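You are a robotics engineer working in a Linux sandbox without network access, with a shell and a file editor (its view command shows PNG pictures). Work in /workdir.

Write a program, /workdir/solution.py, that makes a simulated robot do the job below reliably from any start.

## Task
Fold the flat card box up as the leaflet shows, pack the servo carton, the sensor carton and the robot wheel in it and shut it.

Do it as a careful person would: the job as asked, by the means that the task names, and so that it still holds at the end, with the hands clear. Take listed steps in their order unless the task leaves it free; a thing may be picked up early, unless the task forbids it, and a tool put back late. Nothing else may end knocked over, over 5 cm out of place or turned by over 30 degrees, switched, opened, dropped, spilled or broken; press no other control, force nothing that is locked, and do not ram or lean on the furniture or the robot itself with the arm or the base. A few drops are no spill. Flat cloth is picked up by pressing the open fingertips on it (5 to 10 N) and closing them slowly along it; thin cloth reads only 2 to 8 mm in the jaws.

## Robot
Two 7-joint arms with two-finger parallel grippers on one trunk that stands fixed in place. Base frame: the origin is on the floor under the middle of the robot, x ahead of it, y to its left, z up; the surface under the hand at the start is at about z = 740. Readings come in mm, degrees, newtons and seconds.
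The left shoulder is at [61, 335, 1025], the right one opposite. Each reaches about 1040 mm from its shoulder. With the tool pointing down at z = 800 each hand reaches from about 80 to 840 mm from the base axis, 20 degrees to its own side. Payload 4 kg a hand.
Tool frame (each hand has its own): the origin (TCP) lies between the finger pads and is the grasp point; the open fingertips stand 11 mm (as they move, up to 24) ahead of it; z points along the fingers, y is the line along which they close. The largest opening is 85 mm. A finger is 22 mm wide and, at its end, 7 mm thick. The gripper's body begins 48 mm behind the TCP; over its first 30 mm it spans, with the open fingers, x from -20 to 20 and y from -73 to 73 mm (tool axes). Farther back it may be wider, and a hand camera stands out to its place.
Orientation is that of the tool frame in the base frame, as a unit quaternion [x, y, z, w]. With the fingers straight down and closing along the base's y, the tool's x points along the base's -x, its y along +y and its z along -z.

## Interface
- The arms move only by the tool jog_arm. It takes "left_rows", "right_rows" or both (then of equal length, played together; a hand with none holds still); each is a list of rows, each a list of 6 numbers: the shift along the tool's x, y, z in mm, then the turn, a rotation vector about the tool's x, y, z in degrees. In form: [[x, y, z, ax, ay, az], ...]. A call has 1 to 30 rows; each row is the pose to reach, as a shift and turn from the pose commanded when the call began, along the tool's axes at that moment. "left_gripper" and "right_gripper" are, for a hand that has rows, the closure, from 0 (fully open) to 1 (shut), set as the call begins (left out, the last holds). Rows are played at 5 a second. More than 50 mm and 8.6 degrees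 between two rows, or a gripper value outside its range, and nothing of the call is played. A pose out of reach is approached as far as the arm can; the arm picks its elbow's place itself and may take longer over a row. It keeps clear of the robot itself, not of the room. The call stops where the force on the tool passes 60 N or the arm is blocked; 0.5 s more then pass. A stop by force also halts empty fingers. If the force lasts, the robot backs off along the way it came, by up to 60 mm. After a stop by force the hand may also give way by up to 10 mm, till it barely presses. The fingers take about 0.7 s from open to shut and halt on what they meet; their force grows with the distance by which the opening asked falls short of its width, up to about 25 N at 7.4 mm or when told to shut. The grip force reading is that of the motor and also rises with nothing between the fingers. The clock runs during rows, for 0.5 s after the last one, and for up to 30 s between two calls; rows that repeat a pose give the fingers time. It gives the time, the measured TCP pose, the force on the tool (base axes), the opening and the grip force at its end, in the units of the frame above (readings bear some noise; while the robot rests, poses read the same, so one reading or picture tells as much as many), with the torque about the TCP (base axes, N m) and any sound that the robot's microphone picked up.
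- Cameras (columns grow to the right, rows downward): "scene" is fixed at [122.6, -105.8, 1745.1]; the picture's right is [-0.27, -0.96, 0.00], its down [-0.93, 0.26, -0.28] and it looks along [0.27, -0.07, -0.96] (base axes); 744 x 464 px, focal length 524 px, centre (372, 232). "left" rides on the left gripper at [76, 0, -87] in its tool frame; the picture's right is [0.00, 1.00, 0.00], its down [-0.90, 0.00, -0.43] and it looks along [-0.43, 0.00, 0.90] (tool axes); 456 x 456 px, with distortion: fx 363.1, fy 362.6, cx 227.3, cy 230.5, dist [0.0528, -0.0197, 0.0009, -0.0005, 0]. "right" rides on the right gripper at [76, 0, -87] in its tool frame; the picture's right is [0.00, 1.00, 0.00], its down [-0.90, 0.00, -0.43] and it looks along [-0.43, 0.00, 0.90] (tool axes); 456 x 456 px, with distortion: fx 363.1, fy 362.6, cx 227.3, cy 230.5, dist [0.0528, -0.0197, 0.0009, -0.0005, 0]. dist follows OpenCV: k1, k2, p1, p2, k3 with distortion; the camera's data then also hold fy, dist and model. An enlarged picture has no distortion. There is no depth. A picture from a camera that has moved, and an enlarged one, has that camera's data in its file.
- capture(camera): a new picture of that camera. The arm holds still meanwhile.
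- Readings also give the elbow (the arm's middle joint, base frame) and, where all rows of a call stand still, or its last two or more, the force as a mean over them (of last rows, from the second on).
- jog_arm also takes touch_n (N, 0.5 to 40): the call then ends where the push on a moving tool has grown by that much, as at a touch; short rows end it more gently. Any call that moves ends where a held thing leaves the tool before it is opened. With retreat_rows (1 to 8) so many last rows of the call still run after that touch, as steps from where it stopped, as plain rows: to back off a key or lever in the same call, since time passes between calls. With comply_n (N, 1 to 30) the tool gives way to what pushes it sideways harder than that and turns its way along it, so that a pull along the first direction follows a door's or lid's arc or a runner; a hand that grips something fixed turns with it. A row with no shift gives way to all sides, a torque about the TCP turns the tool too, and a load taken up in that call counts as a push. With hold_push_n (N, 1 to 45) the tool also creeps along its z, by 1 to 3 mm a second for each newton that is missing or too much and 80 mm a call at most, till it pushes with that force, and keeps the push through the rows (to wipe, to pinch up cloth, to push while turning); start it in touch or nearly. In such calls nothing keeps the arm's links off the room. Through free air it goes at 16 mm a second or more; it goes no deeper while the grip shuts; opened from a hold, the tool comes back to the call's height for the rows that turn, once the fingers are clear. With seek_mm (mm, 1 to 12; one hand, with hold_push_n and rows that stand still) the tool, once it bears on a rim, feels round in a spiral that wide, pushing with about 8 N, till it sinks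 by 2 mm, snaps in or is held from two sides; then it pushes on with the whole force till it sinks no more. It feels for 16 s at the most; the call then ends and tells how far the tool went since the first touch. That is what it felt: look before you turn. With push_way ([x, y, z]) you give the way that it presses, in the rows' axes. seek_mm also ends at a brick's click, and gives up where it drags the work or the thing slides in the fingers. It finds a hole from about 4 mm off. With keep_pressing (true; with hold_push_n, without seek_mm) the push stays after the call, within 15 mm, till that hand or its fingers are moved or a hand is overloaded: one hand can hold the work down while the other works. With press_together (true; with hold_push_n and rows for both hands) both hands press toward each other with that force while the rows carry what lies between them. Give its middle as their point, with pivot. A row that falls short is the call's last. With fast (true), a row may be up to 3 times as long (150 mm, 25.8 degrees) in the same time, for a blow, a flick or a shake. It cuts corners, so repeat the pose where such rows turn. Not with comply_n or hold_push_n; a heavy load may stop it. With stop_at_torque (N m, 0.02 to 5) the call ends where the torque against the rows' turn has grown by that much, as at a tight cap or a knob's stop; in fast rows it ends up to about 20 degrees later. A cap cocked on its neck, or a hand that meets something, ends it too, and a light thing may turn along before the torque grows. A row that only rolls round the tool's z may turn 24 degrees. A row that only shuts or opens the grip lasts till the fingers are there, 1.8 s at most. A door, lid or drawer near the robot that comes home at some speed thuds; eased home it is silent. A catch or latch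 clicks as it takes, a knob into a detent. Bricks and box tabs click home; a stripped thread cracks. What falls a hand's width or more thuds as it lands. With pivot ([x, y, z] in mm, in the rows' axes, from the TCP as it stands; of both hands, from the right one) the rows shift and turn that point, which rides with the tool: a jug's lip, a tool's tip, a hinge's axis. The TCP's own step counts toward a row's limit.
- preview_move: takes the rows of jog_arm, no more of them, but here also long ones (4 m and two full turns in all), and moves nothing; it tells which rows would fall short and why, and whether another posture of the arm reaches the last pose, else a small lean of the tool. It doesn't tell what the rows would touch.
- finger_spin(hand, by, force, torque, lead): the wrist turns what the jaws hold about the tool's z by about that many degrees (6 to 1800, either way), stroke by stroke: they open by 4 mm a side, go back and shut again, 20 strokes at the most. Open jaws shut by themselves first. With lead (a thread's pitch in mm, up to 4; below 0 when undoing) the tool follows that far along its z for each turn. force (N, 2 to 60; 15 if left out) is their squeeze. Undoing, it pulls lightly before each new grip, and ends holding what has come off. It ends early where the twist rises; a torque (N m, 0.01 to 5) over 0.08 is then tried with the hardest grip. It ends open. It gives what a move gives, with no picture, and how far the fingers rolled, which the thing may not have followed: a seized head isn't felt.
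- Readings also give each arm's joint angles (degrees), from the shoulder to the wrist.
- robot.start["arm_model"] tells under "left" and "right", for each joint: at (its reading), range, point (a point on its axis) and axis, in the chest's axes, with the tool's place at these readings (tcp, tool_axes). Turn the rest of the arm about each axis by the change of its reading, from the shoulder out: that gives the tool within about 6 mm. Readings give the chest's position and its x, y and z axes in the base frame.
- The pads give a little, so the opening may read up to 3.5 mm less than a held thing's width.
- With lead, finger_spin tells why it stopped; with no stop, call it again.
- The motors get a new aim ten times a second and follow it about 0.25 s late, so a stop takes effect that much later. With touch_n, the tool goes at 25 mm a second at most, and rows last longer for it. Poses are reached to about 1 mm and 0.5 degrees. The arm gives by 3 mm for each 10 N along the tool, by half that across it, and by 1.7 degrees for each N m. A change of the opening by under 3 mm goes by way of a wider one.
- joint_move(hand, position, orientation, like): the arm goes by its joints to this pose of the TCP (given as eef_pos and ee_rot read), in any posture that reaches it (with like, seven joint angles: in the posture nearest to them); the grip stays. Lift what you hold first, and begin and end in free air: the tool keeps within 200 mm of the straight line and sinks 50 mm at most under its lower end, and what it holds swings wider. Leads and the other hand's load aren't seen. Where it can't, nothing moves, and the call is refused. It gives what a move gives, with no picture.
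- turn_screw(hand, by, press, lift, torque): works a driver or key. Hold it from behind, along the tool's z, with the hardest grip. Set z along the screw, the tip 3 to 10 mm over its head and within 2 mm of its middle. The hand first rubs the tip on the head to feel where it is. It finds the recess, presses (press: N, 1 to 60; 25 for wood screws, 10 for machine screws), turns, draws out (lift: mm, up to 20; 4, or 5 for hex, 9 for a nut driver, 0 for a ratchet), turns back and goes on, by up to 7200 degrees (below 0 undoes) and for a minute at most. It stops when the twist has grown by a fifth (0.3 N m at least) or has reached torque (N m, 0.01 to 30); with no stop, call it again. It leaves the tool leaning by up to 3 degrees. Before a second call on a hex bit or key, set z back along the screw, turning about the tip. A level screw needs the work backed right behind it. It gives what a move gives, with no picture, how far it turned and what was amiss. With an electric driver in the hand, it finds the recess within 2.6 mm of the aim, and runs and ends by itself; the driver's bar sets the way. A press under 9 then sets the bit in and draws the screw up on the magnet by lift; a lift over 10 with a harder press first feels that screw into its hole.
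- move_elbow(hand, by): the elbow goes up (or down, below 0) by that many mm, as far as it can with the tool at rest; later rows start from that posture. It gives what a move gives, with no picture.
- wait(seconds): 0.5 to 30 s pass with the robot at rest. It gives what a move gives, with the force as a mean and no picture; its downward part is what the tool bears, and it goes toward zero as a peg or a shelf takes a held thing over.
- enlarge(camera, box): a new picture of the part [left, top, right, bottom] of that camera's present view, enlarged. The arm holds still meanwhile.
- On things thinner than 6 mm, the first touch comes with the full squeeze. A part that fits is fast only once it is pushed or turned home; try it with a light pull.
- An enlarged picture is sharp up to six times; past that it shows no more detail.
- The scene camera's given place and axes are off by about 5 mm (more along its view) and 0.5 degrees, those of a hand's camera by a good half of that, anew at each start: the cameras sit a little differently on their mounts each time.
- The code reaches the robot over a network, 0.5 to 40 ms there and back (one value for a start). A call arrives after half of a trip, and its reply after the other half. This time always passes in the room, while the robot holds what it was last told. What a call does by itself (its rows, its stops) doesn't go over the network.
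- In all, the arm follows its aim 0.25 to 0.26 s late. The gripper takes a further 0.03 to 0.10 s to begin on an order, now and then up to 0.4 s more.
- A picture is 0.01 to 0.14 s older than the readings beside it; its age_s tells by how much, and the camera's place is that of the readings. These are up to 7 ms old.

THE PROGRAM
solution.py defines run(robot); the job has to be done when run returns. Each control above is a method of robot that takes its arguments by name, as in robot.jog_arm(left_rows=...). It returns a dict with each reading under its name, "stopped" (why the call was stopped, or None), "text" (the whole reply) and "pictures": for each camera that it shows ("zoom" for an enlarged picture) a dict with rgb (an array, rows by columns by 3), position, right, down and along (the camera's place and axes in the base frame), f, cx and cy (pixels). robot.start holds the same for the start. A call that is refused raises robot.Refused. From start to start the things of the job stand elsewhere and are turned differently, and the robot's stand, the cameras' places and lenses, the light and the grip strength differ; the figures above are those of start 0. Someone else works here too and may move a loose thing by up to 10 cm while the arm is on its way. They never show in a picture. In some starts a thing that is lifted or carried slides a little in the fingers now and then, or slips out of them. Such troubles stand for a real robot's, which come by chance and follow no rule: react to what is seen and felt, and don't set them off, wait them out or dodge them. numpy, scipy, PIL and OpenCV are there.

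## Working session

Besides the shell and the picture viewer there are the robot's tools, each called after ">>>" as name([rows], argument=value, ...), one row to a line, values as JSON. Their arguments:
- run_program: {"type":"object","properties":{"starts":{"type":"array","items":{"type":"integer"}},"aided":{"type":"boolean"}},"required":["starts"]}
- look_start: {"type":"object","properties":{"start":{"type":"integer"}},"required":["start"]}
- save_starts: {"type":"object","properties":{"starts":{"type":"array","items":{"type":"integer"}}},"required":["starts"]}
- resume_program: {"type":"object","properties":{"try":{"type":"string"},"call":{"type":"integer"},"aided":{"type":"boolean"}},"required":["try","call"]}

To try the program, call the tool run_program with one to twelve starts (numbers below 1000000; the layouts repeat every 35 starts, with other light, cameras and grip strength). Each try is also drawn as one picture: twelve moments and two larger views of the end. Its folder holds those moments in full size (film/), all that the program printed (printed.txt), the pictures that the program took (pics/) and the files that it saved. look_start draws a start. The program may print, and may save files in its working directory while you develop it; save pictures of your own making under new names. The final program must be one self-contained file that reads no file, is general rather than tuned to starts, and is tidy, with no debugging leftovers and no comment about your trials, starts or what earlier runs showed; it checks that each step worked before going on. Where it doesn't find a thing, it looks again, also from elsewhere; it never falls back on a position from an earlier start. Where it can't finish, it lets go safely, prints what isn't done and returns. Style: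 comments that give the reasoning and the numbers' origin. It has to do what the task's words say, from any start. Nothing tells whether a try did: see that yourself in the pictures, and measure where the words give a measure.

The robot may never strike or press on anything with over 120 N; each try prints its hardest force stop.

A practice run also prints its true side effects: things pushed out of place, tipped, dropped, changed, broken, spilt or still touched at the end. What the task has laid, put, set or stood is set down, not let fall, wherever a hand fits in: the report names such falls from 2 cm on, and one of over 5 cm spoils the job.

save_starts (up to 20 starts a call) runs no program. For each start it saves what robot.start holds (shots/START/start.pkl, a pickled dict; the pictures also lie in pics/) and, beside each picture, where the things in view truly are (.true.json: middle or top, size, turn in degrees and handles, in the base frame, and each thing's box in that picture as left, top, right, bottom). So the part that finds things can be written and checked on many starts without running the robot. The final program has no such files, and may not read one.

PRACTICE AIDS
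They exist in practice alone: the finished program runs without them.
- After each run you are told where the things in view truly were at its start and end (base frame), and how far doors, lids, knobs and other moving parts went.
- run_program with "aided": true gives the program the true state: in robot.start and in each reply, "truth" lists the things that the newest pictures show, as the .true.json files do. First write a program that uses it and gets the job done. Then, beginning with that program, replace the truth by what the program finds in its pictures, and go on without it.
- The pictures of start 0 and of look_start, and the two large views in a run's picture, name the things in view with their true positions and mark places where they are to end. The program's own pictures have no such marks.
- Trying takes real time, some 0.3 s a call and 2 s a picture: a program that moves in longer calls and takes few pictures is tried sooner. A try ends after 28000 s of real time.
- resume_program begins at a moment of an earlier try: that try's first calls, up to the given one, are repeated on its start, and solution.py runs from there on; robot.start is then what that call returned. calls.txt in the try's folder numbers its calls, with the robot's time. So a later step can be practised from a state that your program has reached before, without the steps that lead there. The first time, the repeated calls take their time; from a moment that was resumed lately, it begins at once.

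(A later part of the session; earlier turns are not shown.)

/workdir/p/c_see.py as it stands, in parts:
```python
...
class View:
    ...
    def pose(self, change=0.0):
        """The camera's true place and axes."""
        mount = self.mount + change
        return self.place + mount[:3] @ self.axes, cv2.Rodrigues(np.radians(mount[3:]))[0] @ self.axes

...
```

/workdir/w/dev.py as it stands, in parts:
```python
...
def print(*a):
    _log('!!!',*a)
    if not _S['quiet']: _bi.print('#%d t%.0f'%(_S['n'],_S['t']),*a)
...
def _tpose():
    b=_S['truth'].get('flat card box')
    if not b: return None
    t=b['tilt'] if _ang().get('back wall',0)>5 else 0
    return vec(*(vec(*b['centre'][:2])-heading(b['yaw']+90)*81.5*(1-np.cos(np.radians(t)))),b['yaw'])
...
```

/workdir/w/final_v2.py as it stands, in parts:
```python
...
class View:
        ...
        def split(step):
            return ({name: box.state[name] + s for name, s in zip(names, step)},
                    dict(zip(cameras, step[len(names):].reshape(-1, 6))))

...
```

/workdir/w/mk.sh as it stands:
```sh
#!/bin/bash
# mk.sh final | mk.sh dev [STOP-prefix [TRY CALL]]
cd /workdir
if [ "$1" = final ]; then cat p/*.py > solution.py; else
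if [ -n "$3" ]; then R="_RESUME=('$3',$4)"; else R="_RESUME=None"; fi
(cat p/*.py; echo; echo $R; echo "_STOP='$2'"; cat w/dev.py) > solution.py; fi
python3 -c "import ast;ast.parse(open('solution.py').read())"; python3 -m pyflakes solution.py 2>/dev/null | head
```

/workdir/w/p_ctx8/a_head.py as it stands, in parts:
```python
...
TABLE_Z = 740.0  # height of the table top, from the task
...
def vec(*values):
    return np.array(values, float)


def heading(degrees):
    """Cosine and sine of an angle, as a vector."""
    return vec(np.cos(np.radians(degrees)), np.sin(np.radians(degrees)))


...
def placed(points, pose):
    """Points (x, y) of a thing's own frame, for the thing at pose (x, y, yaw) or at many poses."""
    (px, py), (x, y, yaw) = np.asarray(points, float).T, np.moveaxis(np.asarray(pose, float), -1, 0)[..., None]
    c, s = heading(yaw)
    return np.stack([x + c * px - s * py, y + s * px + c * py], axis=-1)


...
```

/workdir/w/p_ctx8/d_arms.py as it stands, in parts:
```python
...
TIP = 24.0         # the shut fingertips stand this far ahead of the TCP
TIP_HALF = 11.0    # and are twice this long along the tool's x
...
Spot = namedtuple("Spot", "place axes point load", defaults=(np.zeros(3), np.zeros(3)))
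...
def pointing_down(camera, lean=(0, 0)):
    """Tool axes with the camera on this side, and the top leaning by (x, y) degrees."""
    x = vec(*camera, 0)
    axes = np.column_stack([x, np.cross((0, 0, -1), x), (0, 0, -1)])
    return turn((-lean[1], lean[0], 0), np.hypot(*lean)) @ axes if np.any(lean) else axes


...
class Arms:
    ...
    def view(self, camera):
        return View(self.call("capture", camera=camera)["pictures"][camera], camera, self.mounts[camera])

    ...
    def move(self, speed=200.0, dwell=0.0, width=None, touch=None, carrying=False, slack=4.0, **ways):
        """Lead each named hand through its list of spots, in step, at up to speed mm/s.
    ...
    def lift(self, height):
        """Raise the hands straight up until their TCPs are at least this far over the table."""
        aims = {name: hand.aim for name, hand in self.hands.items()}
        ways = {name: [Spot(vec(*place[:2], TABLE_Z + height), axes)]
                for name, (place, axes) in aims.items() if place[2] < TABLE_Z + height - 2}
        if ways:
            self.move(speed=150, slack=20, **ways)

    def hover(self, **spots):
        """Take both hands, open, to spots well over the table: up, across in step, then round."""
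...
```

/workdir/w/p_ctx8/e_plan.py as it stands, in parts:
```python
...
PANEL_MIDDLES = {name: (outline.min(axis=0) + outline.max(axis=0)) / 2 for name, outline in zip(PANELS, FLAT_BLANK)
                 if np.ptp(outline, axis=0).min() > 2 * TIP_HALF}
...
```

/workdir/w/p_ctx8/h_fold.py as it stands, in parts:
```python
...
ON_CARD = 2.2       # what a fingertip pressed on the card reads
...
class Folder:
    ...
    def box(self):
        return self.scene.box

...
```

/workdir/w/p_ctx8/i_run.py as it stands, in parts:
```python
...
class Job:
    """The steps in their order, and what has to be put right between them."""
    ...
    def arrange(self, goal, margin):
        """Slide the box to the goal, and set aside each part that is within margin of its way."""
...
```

View /workdir/w/m_tmp.png

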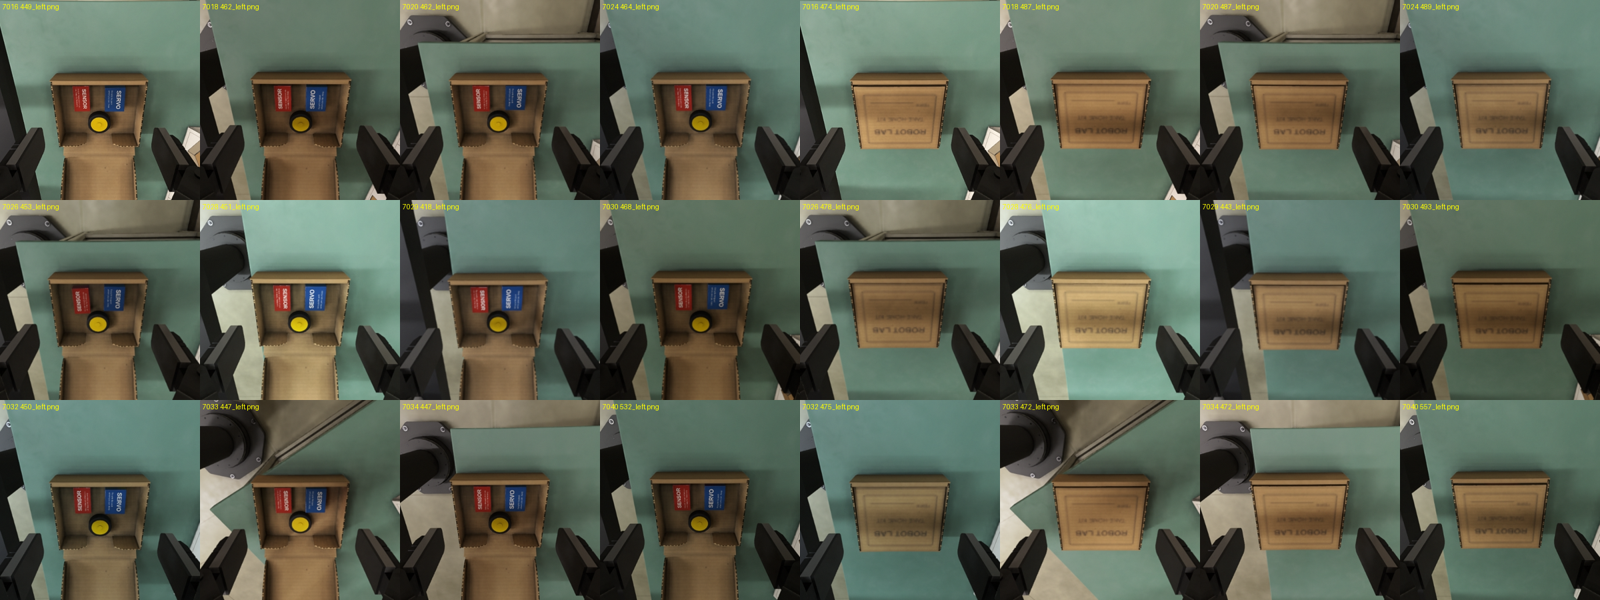

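```bash
cd /workdir; cat > solution.py <<'E'
import numpy as np
def run(robot):
    s=robot.start
    print(s.get('text','')[:1500].split('truth')[0])
    for t in s.get('truth',[]):
        if t['name'] in('flat card box','flat card box lid flap','flat card box lid','flat card box inner wall'): print(t['name'],t['centre'],t.get('yaw'),t.get('now'))
    robot.capture(camera='right'); robot.capture(camera='scene')
E
```

```text
(no output)
```

>>> resume_program(try="059_start7032", call=67, aided=true)

```text
start 7032: the program ran to its end; ended at 149 s after 2 calls; force stops 1, the hardest at 60 N; side effects: kit box inner is still touched; kit box flap is still touched; picture: runs/060_start7032/film.png
truly, at the start (base frame, mm): flat card box middle [464.0, -193.0, 741.0], turned 174.0 degrees; servo carton middle [520.0, 184.0, 752.0], turned 17.0 degrees; flat card box inside top [464.0, -195.0, 743.0], turned 174.0 degrees; sensor carton middle [364.0, 196.0, 750.0], turned -18.0 degrees; robot wheel middle [468.0, 83.0, 750.0], turned -80.0 degrees; flat card box left side middle [582.0, -204.0, 741.0], turned to 0.0 degrees (shut 90.0, open 0.0); flat card box back wall middle [454.0, -301.0, 741.0], turned to -0.0 degrees (shut 90.0, open 0.0); flat card box left back ear middle [571.0, -312.0, 741.0], turned to 0.0 degrees (shut 90.0, open 0.0); flat card box front wall middle [475.0, -85.0, 741.0], turned to -0.0 degrees (shut 90.0, open 0.0); flat card box left front ear middle [592.0, -97.0, 741.0], turned to -0.0 degrees (shut 90.0, open 0.0); flat card box right side middle [347.0, -182.0, 741.0], turned to 0.0 degrees (shut 90.0, open 0.0); flat card box wall top middle [478.0, -56.0, 741.0], turned to -0.0 degrees (shut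 90.0, open 0.0); flat card box right back ear middle [337.0, -289.0, 741.0], turned to 0.0 degrees (shut 90.0, open 0.0); flat card box inner wall middle [480.0, -26.0, 741.0], turned to -0.0 degrees (shut 90.0, open 0.0); box leaflet middle [746.0, -85.0, 873.0], turned -94.0 degrees; flat card box lid middle [444.0, -403.0, 741.0], turned to 0.0 degrees (shut 90.0, open 0.0)
truly, at the end (base frame, mm): flat card box middle [426.0, -20.0, 741.0], turned 178.0 degrees; servo carton middle [716.0, 197.0, 752.0], turned -120.0 degrees; flat card box inside top [426.0, -22.0, 743.0], turned 178.0 degrees; sensor carton middle [622.0, 196.0, 750.0], turned 0.0 degrees; robot wheel middle [541.0, 211.0, 750.0], turned -50.0 degrees; flat card box lid flap middle [415.0, -329.0, 742.0], turned to 0.0 degrees (shut 90.0, open 0.0); flat card box inner wall middle [431.0, 148.0, 741.0], turned to 0.0 degrees (shut 90.0, open 0.0); flat card box wall top middle [430.0, 118.0, 742.0], turned to -0.0 degrees (shut 90.0, open 0.0); flat card box lid middle [419.0, -231.0, 741.0], turned to -0.0 degrees (shut 90.0, open 0.0); flat card box front wall middle [429.0, 88.0, 742.0], turned to 0.0 degrees (shut 90.0, open 0.0); flat card box right front ear middle [312.0, 92.0, 742.0], turned to 0.1 degrees (shut 90.0, open 0.0); flat card box right lid wing middle [311.0, -231.0, 742.0], turned to 0.3 degrees (shut 90.0, open 0.0); flat card box left lid wing middle [526.0, -238.0, 742.0], turned to 0.1 degrees (shut 90.0, open 0.0); flat card box left front ear middle [547.0, 84.0, 742.0], turned to 0.1 degrees (shut 90.0, open 0.0); flat card box back wall middle [422.0, -128.0, 742.0], turned to 0.0 degrees (shut 90.0, open 0.0); flat card box right side middle [308.0, -16.0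, 742.0], turned to 0.1 degrees (shut 90.0, open 0.0)
truly, parts that move: flat card box left side turns from 90 (shut) to 0 (open) degrees: 0 at the start, 0 to 0 on the way, 0 at the end; flat card box back wall turns from 90 (shut) to 0 (open) degrees: -0 at the start, -0 to -0 on the way, 0 at the end; flat card box left back ear turns from 90 (shut) to 0 (open) degrees: 0 at the start, 0 to 0 on the way, 0 at the end; flat card box front wall turns from 90 (shut) to 0 (open) degrees: -0 at the start, -0.1 to -0 on the way, 0 at the end; flat card box left front ear turns from 90 (shut) to 0 (open) degrees: -0 at the start, -0 to 0.1 on the way, 0.1 at the end; flat card box right side turns from 90 (shut) to 0 (open) degrees: 0 at the start, 0 to 0.1 on the way, 0.1 at the end; flat card box wall top turns from 90 (shut) to 0 (open) degrees: -0 at the start, -0 to -0 on the way, -0 at the end; flat card box right back ear turns from 90 (shut) to 0 (open) degrees: 0 at the start, 0 to 0 on the way, 0 at the end
time: 148.6
left_eef_pos: [414.2, 167.2, 766.8]
left_ee_rot: [0.708, 0.706, 0.002, 0.002]
left_ft_force: [-1.0, 0.4, 2.3]
left_ft_torque: [0.0, 0.05, -0.02]
left_gripper_width: 0.0
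left_gripper_force: 22.9
left_joint angles: [14.5, 38.3, -14.2, 117.2, 20.3, 26.6, -133.8]
left_elbow: [312.8, 273.5, 1356.9]
right_eef_pos: [412.2, -311.0, 766.8]
right_ee_rot: [0.707, -0.707, 0.0, 0.0]
right_ft_force: [-0.9, 1.0, 0.9]
right_ft_torque: [0.0, 0.01, -0.03]
right_gripper_width: 0.1
right_gripper_force: 23.3
right_joint angles: [-1.6, 35.2, -6.0, 124.1, 9.6, 21.2, -102.4]
right_elbow: [300.0, -341.1, 1370.1]
left joints allow a turn about the tool's z of: [360.0, -120.0]
right joints allow a turn about the tool's z of: [150.0, -340.0]
chest position: [-0.2, -0.1, 1024.9]
chest axes: [[1.0, 0.0001, 0.0001], [-0.0001, 1.0, 0.0], [-0.0001, 0.0, 1.0]]
stops so far: 1, the hardest at 60 N
stopped in row 4 (right hand): the force on the tool passed its limit at 60 N (the readings are from after the stop); the commanded pose is now the measured one
flat card box [426.0, -20.0, 741.0] 178.0 None
flat card box lid flap [415.0, -329.0, 742.0] None 0.0
flat card box inner wall [431.0, 148.0, 741.0] None 0.0
flat card box lid [419.0, -231.0, 742.0] None -0.0
```

```bash
cd /workdir; cat > w/e_slide.py <<'E'

def _exp(self):
    f=self.folder; arms=self.scene.arms; home=self.work_place.copy()
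    tips=np.array([PANEL_MIDDLES['inner wall'],PANEL_MIDDLES['flap']])
    def one(dy,speed,lean=0.0,force=18.0,touch=None,yaws=(90,-90)):
        p0=_tpose(); p1=p0+vec(0,dy,0); self.scene.box.state.update(x=p0[0],y=p0[1],yaw=p0[2])
        def spots(pose,z,press=0.0,moving=False):
            pl=np.insert(placed(tips,pose),2,TABLE_Z+z,axis=1); s=np.sign(dy)
            out={}
            for name,yaw,place in zip(('left','right'),yaws,pl):
                ax=pointing_down(heading(yaw),(0,s*lean))
                e=np.sign(ax[2,0])*-1 if lean and abs(ax[2,0])>0.01 else 0
                out[name]=Spot(place,ax,vec(e*TIP_HALF,0,TIP),press*vec(0,-s*0.35*moving,1))
            return out
        def through(*stops,**o): return arms.move(**o,**{n:[s[n] for s in stops] for n in stops[0]})
        through(spots(p0,20),width=0)
        through(spots(p0,ON_CARD),spots(p0,ON_CARD,force),speed=35,dwell=0.2)
        a={n:arms[n].pose[0].copy() for n in arms.hands}; q0=_tpose(); msg=''
        try: msg=through(*[spots(p0+(p1-p0)*k/11,ON_CARD,force,True) for k in range(1,12)],speed=speed,dwell=0.4,touch=touch)
        except Snag as e: msg=str(e)[:60]
        q1=_tpose()
        print('dy',dy,'v',speed,'lean',lean,'F',force,'touch',touch,yaws,'moved',q1-q0,'tip',(arms['left'].pose[0]-a['left'])[:2],'F',arms['left'].force,arms['right'].force,msg)
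        arms.lift(45)
    arms.hover(**{n:Spot(vec(*p,TABLE_Z+200),pointing_down(heading(y))) for n,p,y in zip(('left','right'),placed(tips,_tpose()),(90,-90))})
    arms.view('left')
    for kw in (dict(speed=35),dict(speed=20),dict(speed=25,touch=12),dict(speed=35,lean=12.0),dict(speed=35,force=12.0),dict(speed=35,force=26.0)):
        for dy in (-130,130): one(dy,**kw)
    raise SystemExit
_pb=Job.place_blank
def _pb2(self): _pb(self); _exp(self)
Job.place_blank=_pb2
E
w/mk.sh dev; cat w/e_slide.py >> solution.py
```

```text
(no output)
```

>>> run_program(starts=[32], aided=true)

```text
start 32: the program ran to its end; ended at 360 s after 168 calls; force stops 2, the hardest at 60 N; side effects: none; picture: runs/061_start32/film.png
truly, at the start (base frame, mm): flat card box middle [464.0, -193.0, 741.0], turned 174.0 degrees; servo carton middle [520.0, 184.0, 752.0], turned 17.0 degrees; flat card box inside top [464.0, -195.0, 743.0], turned 174.0 degrees; sensor carton middle [364.0, 196.0, 750.0], turned -18.0 degrees; robot wheel middle [468.0, 83.0, 750.0], turned -80.0 degrees; flat card box left side middle [582.0, -204.0, 741.0], turned to 0.0 degrees (shut 90.0, open 0.0); flat card box back wall middle [454.0, -301.0, 741.0], turned to -0.0 degrees (shut 90.0, open 0.0); flat card box inner wall middle [480.0, -26.0, 741.0], turned to -0.0 degrees (shut 90.0, open 0.0); flat card box left back ear middle [571.0, -312.0, 741.0], turned to 0.0 degrees (shut 90.0, open 0.0); flat card box front wall middle [475.0, -85.0, 741.0], turned to -0.0 degrees (shut 90.0, open 0.0); flat card box left front ear middle [592.0, -97.0, 741.0], turned to -0.0 degrees (shut 90.0, open 0.0); flat card box right side middle [347.0, -182.0, 741.0], turned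 to 0.0 degrees (shut 90.0, open 0.0); flat card box wall top middle [478.0, -56.0, 741.0], turned to -0.0 degrees (shut 90.0, open 0.0); box leaflet middle [746.0, -85.0, 873.0], turned -94.0 degrees; flat card box right back ear middle [337.0, -289.0, 741.0], turned to 0.0 degrees (shut 90.0, open 0.0); flat card box lid middle [444.0, -403.0, 741.0], turned to 0.0 degrees (shut 90.0, open 0.0)
truly, at the end (base frame, mm): flat card box middle [412.0, -39.0, 742.0], turned 178.0 degrees; servo carton middle [717.0, 196.0, 752.0], turned -120.0 degrees; flat card box inside top [412.0, -40.0, 743.0], turned 178.0 degrees; sensor carton middle [635.0, 188.0, 750.0], turned 90.0 degrees; robot wheel middle [555.0, 195.0, 750.0], turned -140.0 degrees; flat card box lid flap middle [404.0, -348.0, 742.0], turned to 0.0 degrees (shut 90.0, open 0.0); flat card box inner wall middle [417.0, 129.0, 742.0], turned to 0.3 degrees (shut 90.0, open 0.0); flat card box wall top middle [416.0, 100.0, 742.0], turned to -0.3 degrees (shut 90.0, open 0.0); flat card box front wall middle [415.0, 70.0, 742.0], turned to -0.0 degrees (shut 90.0, open 0.0); flat card box lid middle [407.0, -250.0, 742.0], turned to -0.0 degrees (shut 90.0, open 0.0); flat card box left front ear middle [533.0, 66.0, 742.0], turned to 0.0 degrees (shut 90.0, open 0.0); flat card box right front ear middle [297.0, 72.0, 742.0], turned to 0.2 degrees (shut 90.0, open 0.0); flat card box right lid wing middle [299.0, -250.0, 742.0], turned to 0.3 degrees (shut 90.0, open 0.0); flat card box left lid wing middle [514.0, -256.0, 742.0], turned to 0.3 degrees (shut 90.0, open 0.0); flat card box back wall middle [410.0, -147.0, 742.0], turned to 0.0 degrees (shut 90.0, open 0.0); flat card box left side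 middle [531.0, -42.0, 742.0], turned to 0.1 degrees (shut 90.0, open 0.0)
truly, parts that move: flat card box left side turns from 90 (shut) to 0 (open) degrees: 0 at the start, 0 to 0.1 on the way, 0.1 at the end; flat card box back wall turns from 90 (shut) to 0 (open) degrees: -0 at the start, -0 to -0 on the way, 0 at the end; flat card box inner wall turns from 90 (shut) to 0 (open) degrees: -0 at the start, -0 to 0.6 on the way, 0.3 at the end; flat card box left back ear turns from 90 (shut) to 0 (open) degrees: 0 at the start, 0 to 0 on the way, 0 at the end; flat card box front wall turns from 90 (shut) to 0 (open) degrees: -0 at the start, -0.1 to -0 on the way, -0 at the end; flat card box left front ear turns from 90 (shut) to 0 (open) degrees: -0 at the start, -0 to -0 on the way, 0 at the end; flat card box right side turns from 90 (shut) to 0 (open) degrees: 0 at the start, 0 to 0.1 on the way, 0.1 at the end; flat card box wall top turns from 90 (shut) to 0 (open) degrees: -0 at the start, -0.5 to -0 on the way, -0.3 at the end
#121 t272 dy -130 v 35 lean 0.0 F 18.0 touch None (90, -90) moved [   1. -118.    0.] tip [   0.6 -130. ] F [ 0.2  6.9 18.4] [-0.2  6.4 18.2] False
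#125 t281 dy 130 v 35 lean 0.0 F 18.0 touch None (90, -90) moved [  2. 116.  -1.] tip [ -0.4 131.3] F [-0.6 -3.2 19.2] [  0.5 -11.7  19. ] False
#130 t293 dy -130 v 20 lean 0.0 F 18.0 touch None (90, -90) moved [   0. -119.    0.] tip [   0.2 -129.6] F [ 0.2  6.  18.6] [ 0.   7.8 18.8] False
#135 t304 dy 130 v 20 lean 0.0 F 18.0 touch None (90, -90) moved [  1. 115.   0.] tip [ -1.1 130.9] F [ 0.  -3.5 18.4] [ -0.6 -10.4  19.2] False
#139 t309 dy -130 v 25 lean 0.0 F 18.0 touch 12 (90, -90) moved [ 0. -4.  0.] tip [ 0.6 -1.6] F [-1.6  0.   1.8] [-1.8  0.7  4.7] True
#143 t313 dy 130 v 25 lean 0.0 F 18.0 touch 12 (90, -90) moved [0. 3. 0.] tip [-0.1  1.1] F [ 0.4 -0.6  1. ] [-0.4 -0.3  2. ] True
#147 t322 dy -130 v 35 lean 12.0 F 18.0 touch None (90, -90) moved [   0. -112.    0.] tip [  -0.2 -129.6] F [ 0.4  5.5 18.3] [ 0.1  9.1 20.4] False
#151 t332 dy 130 v 35 lean 12.0 F 18.0 touch None (90, -90) moved [  2. 105.   0.] tip [ -0.3 130.2] F [-0.  -4.  18.3] [  0.1 -10.8  20.1] False
#155 t341 dy -130 v 35 lean 0.0 F 12.0 touch None (90, -90) moved [   1. -116.    0.] tip [   0.4 -128.6] F [ 0.2  6.2 14.8] [ 0.1  5.  14. ] False
#159 t349 dy 130 v 35 lean 0.0 F 12.0 touch None (90, -90) moved [  1. 117.  -1.] tip [  0. 131.] F [ 0.1 -2.2 12.6] [-0.1 -7.5 14.4] False
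#163 t355 dy -130 v 35 lean 0.0 F 26.0 touch None (90, -90) moved [ -1. -45.  -1.] tip [ -0.2 -49.6] F [-0.1  0.1 -0.3] [-0.8 -0.4  3. ] stopped in row 11 (left hand): the force on the tool passed 
#167 t359 dy 130 v 35 lean 0.0 F 26.0 touch None (90, -90) moved [0. 2. 0.] tip [-0.6  1.4] F [-0.9  0.3  2.9] [-0.1 -1.2  1.2] stopped in row 3 (left hand): the force on the tool passed i
```

```bash
cd /workdir; python3 - <<'E'
import sys; sys.path.insert(0,'w'); from sub import sub
sub('h','''SLIDE_FORCE = 18.0
''','''SLIDE_FORCE = 12.0  # a dragging fingertip meets peaks of about three times this, and the arm stops at 60 N
''')
E
w/mk.sh dev "fold the sides"
```

```text
(no output)
```

>>> run_program(starts=[5,23,33,20], aided=true)

```text
start 5: the program ran to its end; ended at 303 s after 171 calls; force stops 0; side effects: none; picture: runs/062_start5/film.png
truly, at the start (base frame, mm): flat card box middle [447.0, -262.0, 742.0], turned -14.0 degrees; servo carton middle [321.0, 111.0, 752.0], turned 34.0 degrees; flat card box inside top [448.0, -261.0, 743.0], turned -14.0 degrees; sensor carton middle [409.0, 95.0, 750.0], turned 11.0 degrees; robot wheel middle [548.0, 188.0, 750.0], turned 25.0 degrees; flat card box right front ear middle [537.0, -395.0, 742.0], turned to -0.0 degrees (shut 90.0, open 0.0); flat card box lid flap middle [520.0, 39.0, 741.0], turned to -0.0 degrees (shut 90.0, open 0.0); flat card box right side middle [562.0, -290.0, 742.0], turned to -0.0 degrees (shut 90.0, open 0.0); flat card box front wall middle [422.0, -368.0, 742.0], turned to 0.0 degrees (shut 90.0, open 0.0); flat card box wall top middle [415.0, -397.0, 742.0], turned to -0.0 degrees (shut 90.0, open 0.0); flat card box left lid wing middle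 [393.0, -29.0, 741.0], turned to -0.0 degrees (shut 90.0, open 0.0); flat card box inner wall middle [408.0, -425.0, 742.0], turned to 0.0 degrees (shut 90.0, open 0.0); flat card box lid middle [497.0, -57.0, 741.0], turned to 0.1 degrees (shut 90.0, open 0.0); flat card box right back ear middle [587.0, -185.0, 742.0], turned to -0.0 degrees (shut 90.0, open 0.0); flat card box back wall middle [473.0, -157.0, 742.0], turned to -0.1 degrees (shut 90.0, open 0.0); flat card box left front ear middle [307.0, -339.0, 742.0], turned to -0.0 degrees (shut 90.0, open 0.0)
truly, at the end (base frame, mm): flat card box middle [407.0, 14.0, 742.0], turned -179.0 degrees; servo carton middle [717.0, 192.0, 752.0], turned 60.0 degrees; flat card box inside top [407.0, 12.0, 743.0], turned -179.0 degrees; sensor carton middle [635.0, 158.0, 750.0], turned -90.0 degrees; robot wheel middle [555.0, 196.0, 750.0], turned 26.0 degrees; flat card box front wall middle [406.0, 122.0, 742.0], turned to 0.0 degrees (shut 90.0, open 0.0); flat card box lid middle [410.0, -198.0, 741.0], turned to 0.0 degrees (shut 90.0, open 0.0); flat card box wall top middle [406.0, 152.0, 742.0], turned to -0.2 degrees (shut 90.0, open 0.0); flat card box inner wall middle [405.0, 181.0, 742.0], turned to 0.1 degrees (shut 90.0, open 0.0); flat card box lid flap middle [411.0, -296.0, 742.0], turned to 0.0 degrees (shut 90.0, open 0.0); flat card box right lid wing middle [302.0, -202.0, 742.0], turned to 0.1 degrees (shut 90.0, open 0.0); flat card box left lid wing middle [517.0, -200.0, 742.0], turned to 0.2 degrees (shut 90.0, open 0.0); flat card box right front ear middle [288.0, 120.0, 742.0], turned to 0.4 degrees (shut 90.0, open 0.0); flat card box left front ear middle [524.0, 123.0, 742.0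], turned to 0.1 degrees (shut 90.0, open 0.0); flat card box back wall middle [408.0, -95.0, 741.0], turned to 0.0 degrees (shut 90.0, open 0.0); flat card box right side middle [289.0, 12.0, 742.0], turned to 0.2 degrees (shut 90.0, open 0.0)
truly, parts that move: flat card box right front ear turns from 90 (shut) to 0 (open) degrees: -0 at the start, -0.1 to 0.5 on the way, 0.4 at the end; flat card box lid flap turns from 90 (shut) to 0 (open) degrees: -0 at the start, -0 to 0.2 on the way, 0 at the end; flat card box right side turns from 90 (shut) to 0 (open) degrees: -0 at the start, -0 to 0.2 on the way, 0.2 at the end; flat card box front wall turns from 90 (shut) to 0 (open) degrees: 0 at the start, -0.1 to 0.4 on the way, 0 at the end; flat card box wall top turns from 90 (shut) to 0 (open) degrees: -0 at the start, -0.2 to 0.7 on the way, -0.2 at the end; flat card box left lid wing turns from 90 (shut) to 0 (open) degrees: -0 at the start, -0.1 to 0.2 on the way, 0.2 at the end; flat card box inner wall turns from 90 (shut) to 0 (open) degrees: 0 at the start, 0 to 0.2 on the way, 0.1 at the end; flat card box lid turns from 90 (shut) to 0 (open) degrees: 0.1 at the start, 0 to 0.1 on the way, 0 at the end

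start 23: the program ran to its end; ended at 253 s after 159 calls; force stops 0; side effects: none; picture: runs/062_start23/film.png
truly, at the start (base frame, mm): flat card box middle [512.0, -260.0, 742.0], turned 13.0 degrees; servo carton middle [363.0, 131.0, 752.0], turned 152.0 degrees; flat card box inside top [512.0, -258.0, 743.0], turned 13.0 degrees; sensor carton middle [725.0, 58.0, 750.0], turned 124.0 degrees; robot wheel middle [538.0, 114.0, 750.0], turned -119.0 degrees; flat card box left back ear middle [374.0, -181.0, 742.0], turned to -0.0 degrees (shut 90.0, open 0.0); flat card box lid flap middle [444.0, 42.0, 741.0], turned to -0.0 degrees (shut 90.0, open 0.0); flat card box back wall middle [489.0, -154.0, 742.0], turned to -0.1 degrees (shut 90.0, open 0.0); flat card box left side middle [397.0, -286.0, 742.0], turned to -0.0 degrees (shut 90.0, open 0.0); flat card box left lid wing middle [360.0, -74.0, 741.0], turned to -0.0 degrees (shut 90.0, open 0.0); flat card box lid middle [466.0, -54.0, 741.0], turned to 0.1 degrees (shut 90.0, open 0.0); flat card box right back ear middle [604.0, -129.0, 742.0], turned to -0.0 degrees (shut 90.0, open 0.0); flat card box right lid wing middle [570.0, -27.0, 741.0], turned to -0.0 degrees (shut 90.0, open 0.0); flat card box left front ear middle [421.0, -391.0, 742.0], turned to -0.0 degrees (shut 90.0, open 0.0); flat card box front wall middle [536.0, -366.0, 742.0], turned to 0.0 degrees (shut 90.0, open 0.0); flat card box right side middle [628.0, -234.0, 742.0], turned to -0.0 degrees (shut 90.0, open 0.0)
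truly, at the end (base frame, mm): flat card box middle [401.0, -12.0, 742.0], turned 179.0 degrees; servo carton middle [701.0, 139.0, 752.0], turned 150.0 degrees; flat card box inside top [401.0, -14.0, 743.0], turned 179.0 degrees; sensor carton middle [725.0, 58.0, 750.0], turned 124.0 degrees; robot wheel middle [618.0, 130.0, 750.0], turned -148.0 degrees; flat card box front wall middle [402.0, 96.0, 742.0], turned to 0.0 degrees (shut 90.0, open 0.0); flat card box lid middle [398.0, -223.0, 742.0], turned to 0.0 degrees (shut 90.0, open 0.0); flat card box wall top middle [402.0, 126.0, 742.0], turned to -0.1 degrees (shut 90.0, open 0.0); flat card box inner wall middle [403.0, 156.0, 741.0], turned to 0.1 degrees (shut 90.0, open 0.0); flat card box lid flap middle [397.0, -322.0, 742.0], turned to -0.0 degrees (shut 90.0, open 0.0); flat card box right lid wing middle [291.0, -225.0, 742.0], turned to 0.3 degrees (shut 90.0, open 0.0); flat card box left lid wing middle [505.0, -228.0, 742.0], turned to 0.0 degrees (shut 90.0, open 0.0); flat card box right front ear middle [284.0, 97.0, 742.0], turned to 0.2 degrees (shut 90.0, open 0.0); flat card box left front ear middle [520.0, 94.0, 742.0], turned to 0.1 degrees (shut 90.0, open 0.0); flat card box back wall middle [399.0, -120.0, 741.0], turned to 0.0 degrees (shut 90.0, open 0.0); flat card box right side middle [283.0, -11.0, 742.0], turned to 0.0 degrees (shut 90.0, open 0.0)
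truly, parts that move: flat card box left back ear turns from 90 (shut) to 0 (open) degrees: -0 at the start, -0 to 0.2 on the way, 0 at the end; flat card box lid flap turns from 90 (shut) to 0 (open) degrees: -0 at the start, -0 to 0.3 on the way, -0 at the end; flat card box back wall turns from 90 (shut) to 0 (open) degrees: -0.1 at the start, -0.1 to -0 on the way, 0 at the end; flat card box left side turns from 90 (shut) to 0 (open) degrees: -0 at the start, -0 to 0.1 on the way, 0 at the end; flat card box left lid wing turns from 90 (shut) to 0 (open) degrees: -0 at the start, -0.2 to 0.2 on the way, 0 at the end; flat card box lid turns from 90 (shut) to 0 (open) degrees: 0.1 at the start, 0 to 0.1 on the way, 0 at the end; flat card box right back ear turns from 90 (shut) to 0 (open) degrees: -0 at the start, -0.1 to 0.2 on the way, 0.2 at the end; flat card box right lid wing turns from 90 (shut) to 0 (open) degrees: -0 at the start, -0 to 0.3 on the way, 0.3 at the end

start 33: the program ran to its end; ended at 168 s after 83 calls; force stops 0; side effects: none; picture: runs/062_start33/film.png
truly, at the start (base frame, mm): flat card box middle [579.0, -106.0, 741.0], turned -122.0 degrees; servo carton middle [349.0, -13.0, 752.0], turned -33.0 degrees; flat card box inside top [580.0, -107.0, 743.0], turned -122.0 degrees; sensor carton middle [517.0, 64.0, 753.0], turned -95.0 degrees; robot wheel middle [620.0, 176.0, 750.0], turned -18.0 degrees; flat card box right front ear middle [425.0, -150.0, 741.0], turned to -0.0 degrees (shut 90.0, open 0.0); flat card box right side middle [517.0, -206.0, 741.0], turned to -0.0 degrees (shut 90.0, open 0.0); flat card box left front ear middle [549.0, 51.0, 741.0], turned to -0.0 degrees (shut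 90.0, open 0.0); flat card box front wall middle [487.0, -49.0, 741.0], turned to -0.0 degrees (shut 90.0, open 0.0); flat card box wall top middle [461.0, -33.0, 741.0], turned to 0.0 degrees (shut 90.0, open 0.0); flat card box inner wall middle [436.0, -18.0, 741.0], turned to 0.0 degrees (shut 90.0, open 0.0); flat card box right back ear middle [608.0, -263.0, 741.0], turned to 0.0 degrees (shut 90.0, open 0.0); flat card box left side middle [641.0, -5.0, 741.0], turned to -0.0 degrees (shut 90.0, open 0.0); flat card box back wall middle [671.0, -163.0, 741.0], turned to -0.0 degrees (shut 90.0, open 0.0)
truly, at the end (base frame, mm): flat card box middle [465.0, 15.0, 742.0], turned -167.0 degrees; servo carton middle [715.0, 324.0, 752.0], turned -150.0 degrees; flat card box inside top [466.0, 13.0, 743.0], turned -167.0 degrees; sensor carton middle [676.0, 255.0, 750.0], turned -90.0 degrees; robot wheel middle [620.0, 176.0, 750.0], turned -18.0 degrees; flat card box front wall middle [440.0, 120.0, 742.0], turned to 0.0 degrees (shut 90.0, open 0.0); flat card box lid middle [515.0, -191.0, 742.0], turned to 0.0 degrees (shut 90.0, open 0.0); flat card box wall top middle [433.0, 149.0, 742.0], turned to -0.0 degrees (shut 90.0, open 0.0); flat card box inner wall middle [426.0, 178.0, 742.0], turned to -0.0 degrees (shut 90.0, open 0.0); flat card box lid flap middle [537.0, -286.0, 742.0], turned to 0.0 degrees (shut 90.0, open 0.0); flat card box left lid wing middle [620.0, -169.0, 742.0], turned to 0.0 degrees (shut 90.0, open 0.0); flat card box right lid wing middle [411.0, -219.0, 742.0], turned to 0.0 degrees (shut 90.0, open 0.0); flat card box left front ear middle [555.0, 147.0, 742.0], turned to 0.0 degrees (shut 90.0, open 0.0); flat card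 box right front ear middle [325.0, 92.0, 742.0], turned to 0.1 degrees (shut 90.0, open 0.0); flat card box back wall middle [491.0, -90.0, 742.0], turned to -0.0 degrees (shut 90.0, open 0.0); flat card box left side middle [580.0, 42.0, 742.0], turned to -0.0 degrees (shut 90.0, open 0.0)
truly, parts that move: flat card box right front ear turns from 90 (shut) to 0 (open) degrees: -0 at the start, -0 to 0.1 on the way, 0.1 at the end; flat card box right side turns from 90 (shut) to 0 (open) degrees: -0 at the start, -0 to -0 on the way, -0 at the end; flat card box left front ear turns from 90 (shut) to 0 (open) degrees: -0 at the start, -0.1 to -0 on the way, 0 at the end; flat card box front wall turns from 90 (shut) to 0 (open) degrees: -0 at the start, -0 to -0 on the way, 0 at the end; flat card box wall top turns from 90 (shut) to 0 (open) degrees: 0 at the start, 0 to 0 on the way, -0 at the end; flat card box inner wall turns from 90 (shut) to 0 (open) degrees: 0 at the start, 0 to 0 on the way, -0 at the end; flat card box right back ear turns from 90 (shut) to 0 (open) degrees: 0 at the start, 0 to 0.1 on the way, 0 at the end; flat card box left side turns from 90 (shut) to 0 (open) degrees: -0 at the start, -0 to -0 on the way, -0 at the end

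start 20: the program ran to its end; ended at 205 s after 112 calls; force stops 0; side effects: none; picture: runs/062_start20/film.png
truly, at the start (base frame, mm): flat card box middle [444.0, -343.0, 742.0], turned -175.0 degrees; servo carton middle [529.0, 71.0, 752.0], turned -19.0 degrees; flat card box inside top [444.0, -345.0, 743.0], turned -175.0 degrees; sensor carton middle [361.0, 85.0, 750.0], turned 120.0 degrees; robot wheel middle [423.0, -4.0, 750.0], turned 89.0 degrees; flat card box front wall middle [434.0, -236.0, 742.0], turned to 0.0 degrees (shut 90.0, open 0.0); flat card box wall top middle [432.0, -206.0, 742.0], turned to -0.0 degrees (shut 90.0, open 0.0); flat card box left side middle [561.0, -333.0, 742.0], turned to -0.0 degrees (shut 90.0, open 0.0); flat card box right side middle [326.0, -354.0, 742.0], turned to -0.0 degrees (shut 90.0, open 0.0); flat card box back wall middle [453.0, -451.0, 742.0], turned to -0.1 degrees (shut 90.0, open 0.0); flat card box inner wall middle [429.0, -176.0, 742.0], turned to 0.0 degrees (shut 90.0, open 0.0); flat card box left front ear middle [552.0, -226.0, 742.0], turned to -0.0 degrees (shut 90.0, open 0.0); flat card box right front ear middle [317.0, -246.0, 742.0], turned to -0.0 degrees (shut 90.0, open 0.0); flat card box left back ear middle [570.0, -441.0, 742.0], turned to -0.0 degrees (shut 90.0, open 0.0); flat card box right back ear middle [335.0, -461.0, 742.0], turned to -0.0 degrees (shut 90.0, open 0.0); box leaflet middle [768.0, -292.0, 873.0], turned -85.0 degrees
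truly, at the end (base frame, mm): flat card box middle [409.0, 5.0, 742.0], turned -180.0 degrees; servo carton middle [685.0, 84.0, 752.0], turned -30.0 degrees; flat card box inside top [409.0, 3.0, 743.0], turned -180.0 degrees; sensor carton middle [604.0, 92.0, 750.0], turned 120.0 degrees; robot wheel middle [638.0, 1.0, 750.0], turned 59.0 degrees; flat card box front wall middle [409.0, 113.0, 742.0], turned to -0.0 degrees (shut 90.0, open 0.0); flat card box lid middle [410.0, -207.0, 742.0], turned to 0.0 degrees (shut 90.0, open 0.0); flat card box wall top middle [408.0, 143.0, 742.0], turned to 0.7 degrees (shut 90.0, open 0.0); flat card box inner wall middle [408.0, 172.0, 742.0], turned to 0.0 degrees (shut 90.0, open 0.0); flat card box lid flap middle [411.0, -305.0, 742.0], turned to -0.0 degrees (shut 90.0, open 0.0); flat card box left lid wing middle [518.0, -209.0, 742.0], turned to 0.2 degrees (shut 90.0, open 0.0); flat card box right lid wing middle [303.0, -211.0, 742.0], turned to 0.2 degrees (shut 90.0, open 0.0); flat card box left front ear middle [527.0, 113.0, 742.0], turned to 0.1 degrees (shut 90.0, open 0.0); flat card box right front ear middle [291.0, 112.0, 742.0], turned to 0.1 degrees (shut 90.0, open 0.0); flat card box back wall middle [410.0, -104.0, 741.0], turned to 0.0 degrees (shut 90.0, open 0.0); flat card box left side middle [527.0, 5.0, 742.0], turned to 0.1 degrees (shut 90.0, open 0.0)
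truly, parts that move: flat card box front wall turns from 90 (shut) to 0 (open) degrees: 0 at the start, -0.1 to 0 on the way, -0 at the end; flat card box wall top turns from 90 (shut) to 0 (open) degrees: -0 at the start, -0 to 0.7 on the way, 0.7 at the end; flat card box left side turns from 90 (shut) to 0 (open) degrees: -0 at the start, -0 to 0.1 on the way, 0.1 at the end; flat card box right side turns from 90 (shut) to 0 (open) degrees: -0 at the start, -0 to 0.1 on the way, 0.1 at the end; flat card box back wall turns from 90 (shut) to 0 (open) degrees: -0.1 at the start, -0.1 to -0 on the way, 0 at the end; flat card box inner wall turns from 90 (shut) to 0 (open) degrees: 0 at the start, 0 to 0 on the way, 0 at the end; flat card box left front ear turns from 90 (shut) to 0 (open) degrees: -0 at the start, -0 to 0.1 on the way, 0.1 at the end; flat card box right front ear turns from 90 (shut) to 0 (open) degrees: -0 at the start, -0 to 0.1 on the way, 0.1 at the end
```

```bash
cd /workdir; for d in runs/062_start*; do echo $d $(grep -c "slide<arrange.* 1[2-9]\.[0-9]\] F\[[^]]*\] w0 R" $d/log.txt) $(grep -c "== sees" $d/log.txt); done; python3 - <<'E'
import re,glob
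for g in ('062','051','052'):
    F=[]
    for f in glob.glob(f'/workdir/runs/{g}*/log.txt'):
        for l in open(f):
            if 'slide<arrange' in l:
                m=re.findall(r'\[([^\]]*)\]',l); v=[[float(x) for x in s.split()] for s in m[:4]]
                if v[0][2]<5: F+= [v[1][2],v[3][2]]
    F.sort(); print(g,len(F),F[0],F[len(F)//2],F[-1])
E
grep "== look" runs/062_start5/log.txt | cut -c1-70
```

```text
runs/062_start20 1 6
runs/062_start23 6 4
runs/062_start33 1 4
runs/062_start5 7 6
062 92 7.1 12.5 15.8
051 130 10.8 18.4 22.2
052 136 10.0 18.4 23.4
== look pose [ 446.8 -262.9  -13.5] err [ 0.1 -0.9  0.5] q 1.0 
== look pose [ 321.  -216.9  -46.5] err [-0.  -1.3  0.5] q 1.0 
== look pose [ 321.  -216.8  -46.5] err [-0.1 -1.3  0.5] q 0.99 
== look pose [ 285.7 -171.6  -74.9] err [ 0.5 -0.5  0.1] q 1.0 
== look pose [ 285.8 -171.9  -74.9] err [ 0.8 -0.4  0.1] q 1.0  rob[ 0
== look pose [ 274.3 -107.6 -107.2] err [ 0.8 -0.5 -0.2] q 0.95  rob[ 
== look pose [ 274.3 -107.6 -107.2] err [ 0.8 -0.5 -0.2] q 1.0  rob[ 0
== look pose [ 320.9  -42.5 -138.7] err [0.4 0.3 0.3] q 1.0  rob[ 0. -
== look pose [ 321.2  -42.9 -138.7] err [0.5 0.8 0.3] q 1.0  rob[ 0. -
== look pose [ 388.3    8.6 -173.4] err [-0.2  0.5 -0.4] q 1.0 
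== look pose [ 388.     8.5 -173.4] err [ 0.1  0.5 -0.4] q 1.0 
== look pose [ 401.3   12.  -178.3] err [ 0.7  0.  -0.3] q 1.0 
== look pose [ 401.3   11.9 -178.3] err [ 0.7  0.1 -0.3] q 1.0 
== look pose [ 406.8   13.1 -179.4] err [ 0.2  0.9 -0.4] q 1.0 
== look pose [ 406.8   13.4 -179.4] err [ 0.2  0.6 -0.4] q 1.0 
```

```bash
cd /workdir && ls && ls p w && grep -n "five slides" p/*.py; grep -n "SLIDE_FORCE" p/*.py; cat w/mk.sh
```

```text
p
pics
runs
shots
solution.py
start0
w
p:
a_head.py
b_model.py
c_see.py
d_arms.py
e_plan.py
f_scene.py
g_carry.py
h_fold.py
i_run.py

w:
col.py
comp.py
dev.py
e.py
e1.py
e2.py
e3.py
e4.py
e5.py
e6.py
e7.py
e8.py
e9.py
e_slide.py
ex.py
final_v1.py
final_v2.py
geo.py
geo2.py
items.pkl
lay.py
ld.py
leaf.png
lib.py
m.png
m_053_end.png
m_053_pre.png
m_059_end.png
m_059_pre.png
m_tmp.png
mk.sh
mont.py
mont053.py
o00.png
o01.png
o02.png
o03.png
o04.png
o05.png
o06.png
o07.png
o08.png
o09.png
o10.png
o11.png
o12.png
o13.png
o14.png
o15.png
o16.png
o17.png
o18.png
o19.png
o20.png
o21.png
o22.png
o23.png
o24.png
o25.png
o26.png
o27.png
o28.png
o29.png
o30.png
o31.png
o32.png
o33.png
o34.png
ortho.png
ortho.py
ortho_raw.png
p_ctx6
p_ctx7
p_ctx8
replay.py
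s1.py
sheet0.png
sheet1.png
sheet2.png
sub.py
t_new.pkl
t_old.pkl
tape.py
te.py
tint.pkl
tint.py
tint2.py
tl.py
tm.py
tp.py
tq.py
ts.py
tv.py
x1.py
p/i_run.py:28:        for _ in range(18):  # a half turn takes five slides, and each part may have to move
p/h_fold.py:10:SLIDE_FORCE = 12.0  # a dragging fingertip meets peaks of about three times this, and the arm stops at 60 N
p/h_fold.py:168:        through(spots(poses[0], ON_CARD), spots(poses[0], ON_CARD, SLIDE_FORCE), speed=35, dwell=0.2)
p/h_fold.py:171:            through(*[spots(pose, ON_CARD, SLIDE_FORCE, before) for before, pose in zip(poses, poses[1:])],
#!/bin/bash
# mk.sh final | mk.sh dev [STOP-prefix [TRY CALL]]
cd /workdir
if [ "$1" = final ]; then cat p/*.py > solution.py; else
if [ -n "$3" ]; then R="_RESUME=('$3',$4)"; else R="_RESUME=None"; fi
(cat p/*.py; echo; echo $R; echo "_STOP='$2'"; cat w/dev.py) > solution.py; fi
python3 -c "import ast;ast.parse(open('solution.py').read())"; python3 -m pyflakes solution.py 2>/dev/null | head
```

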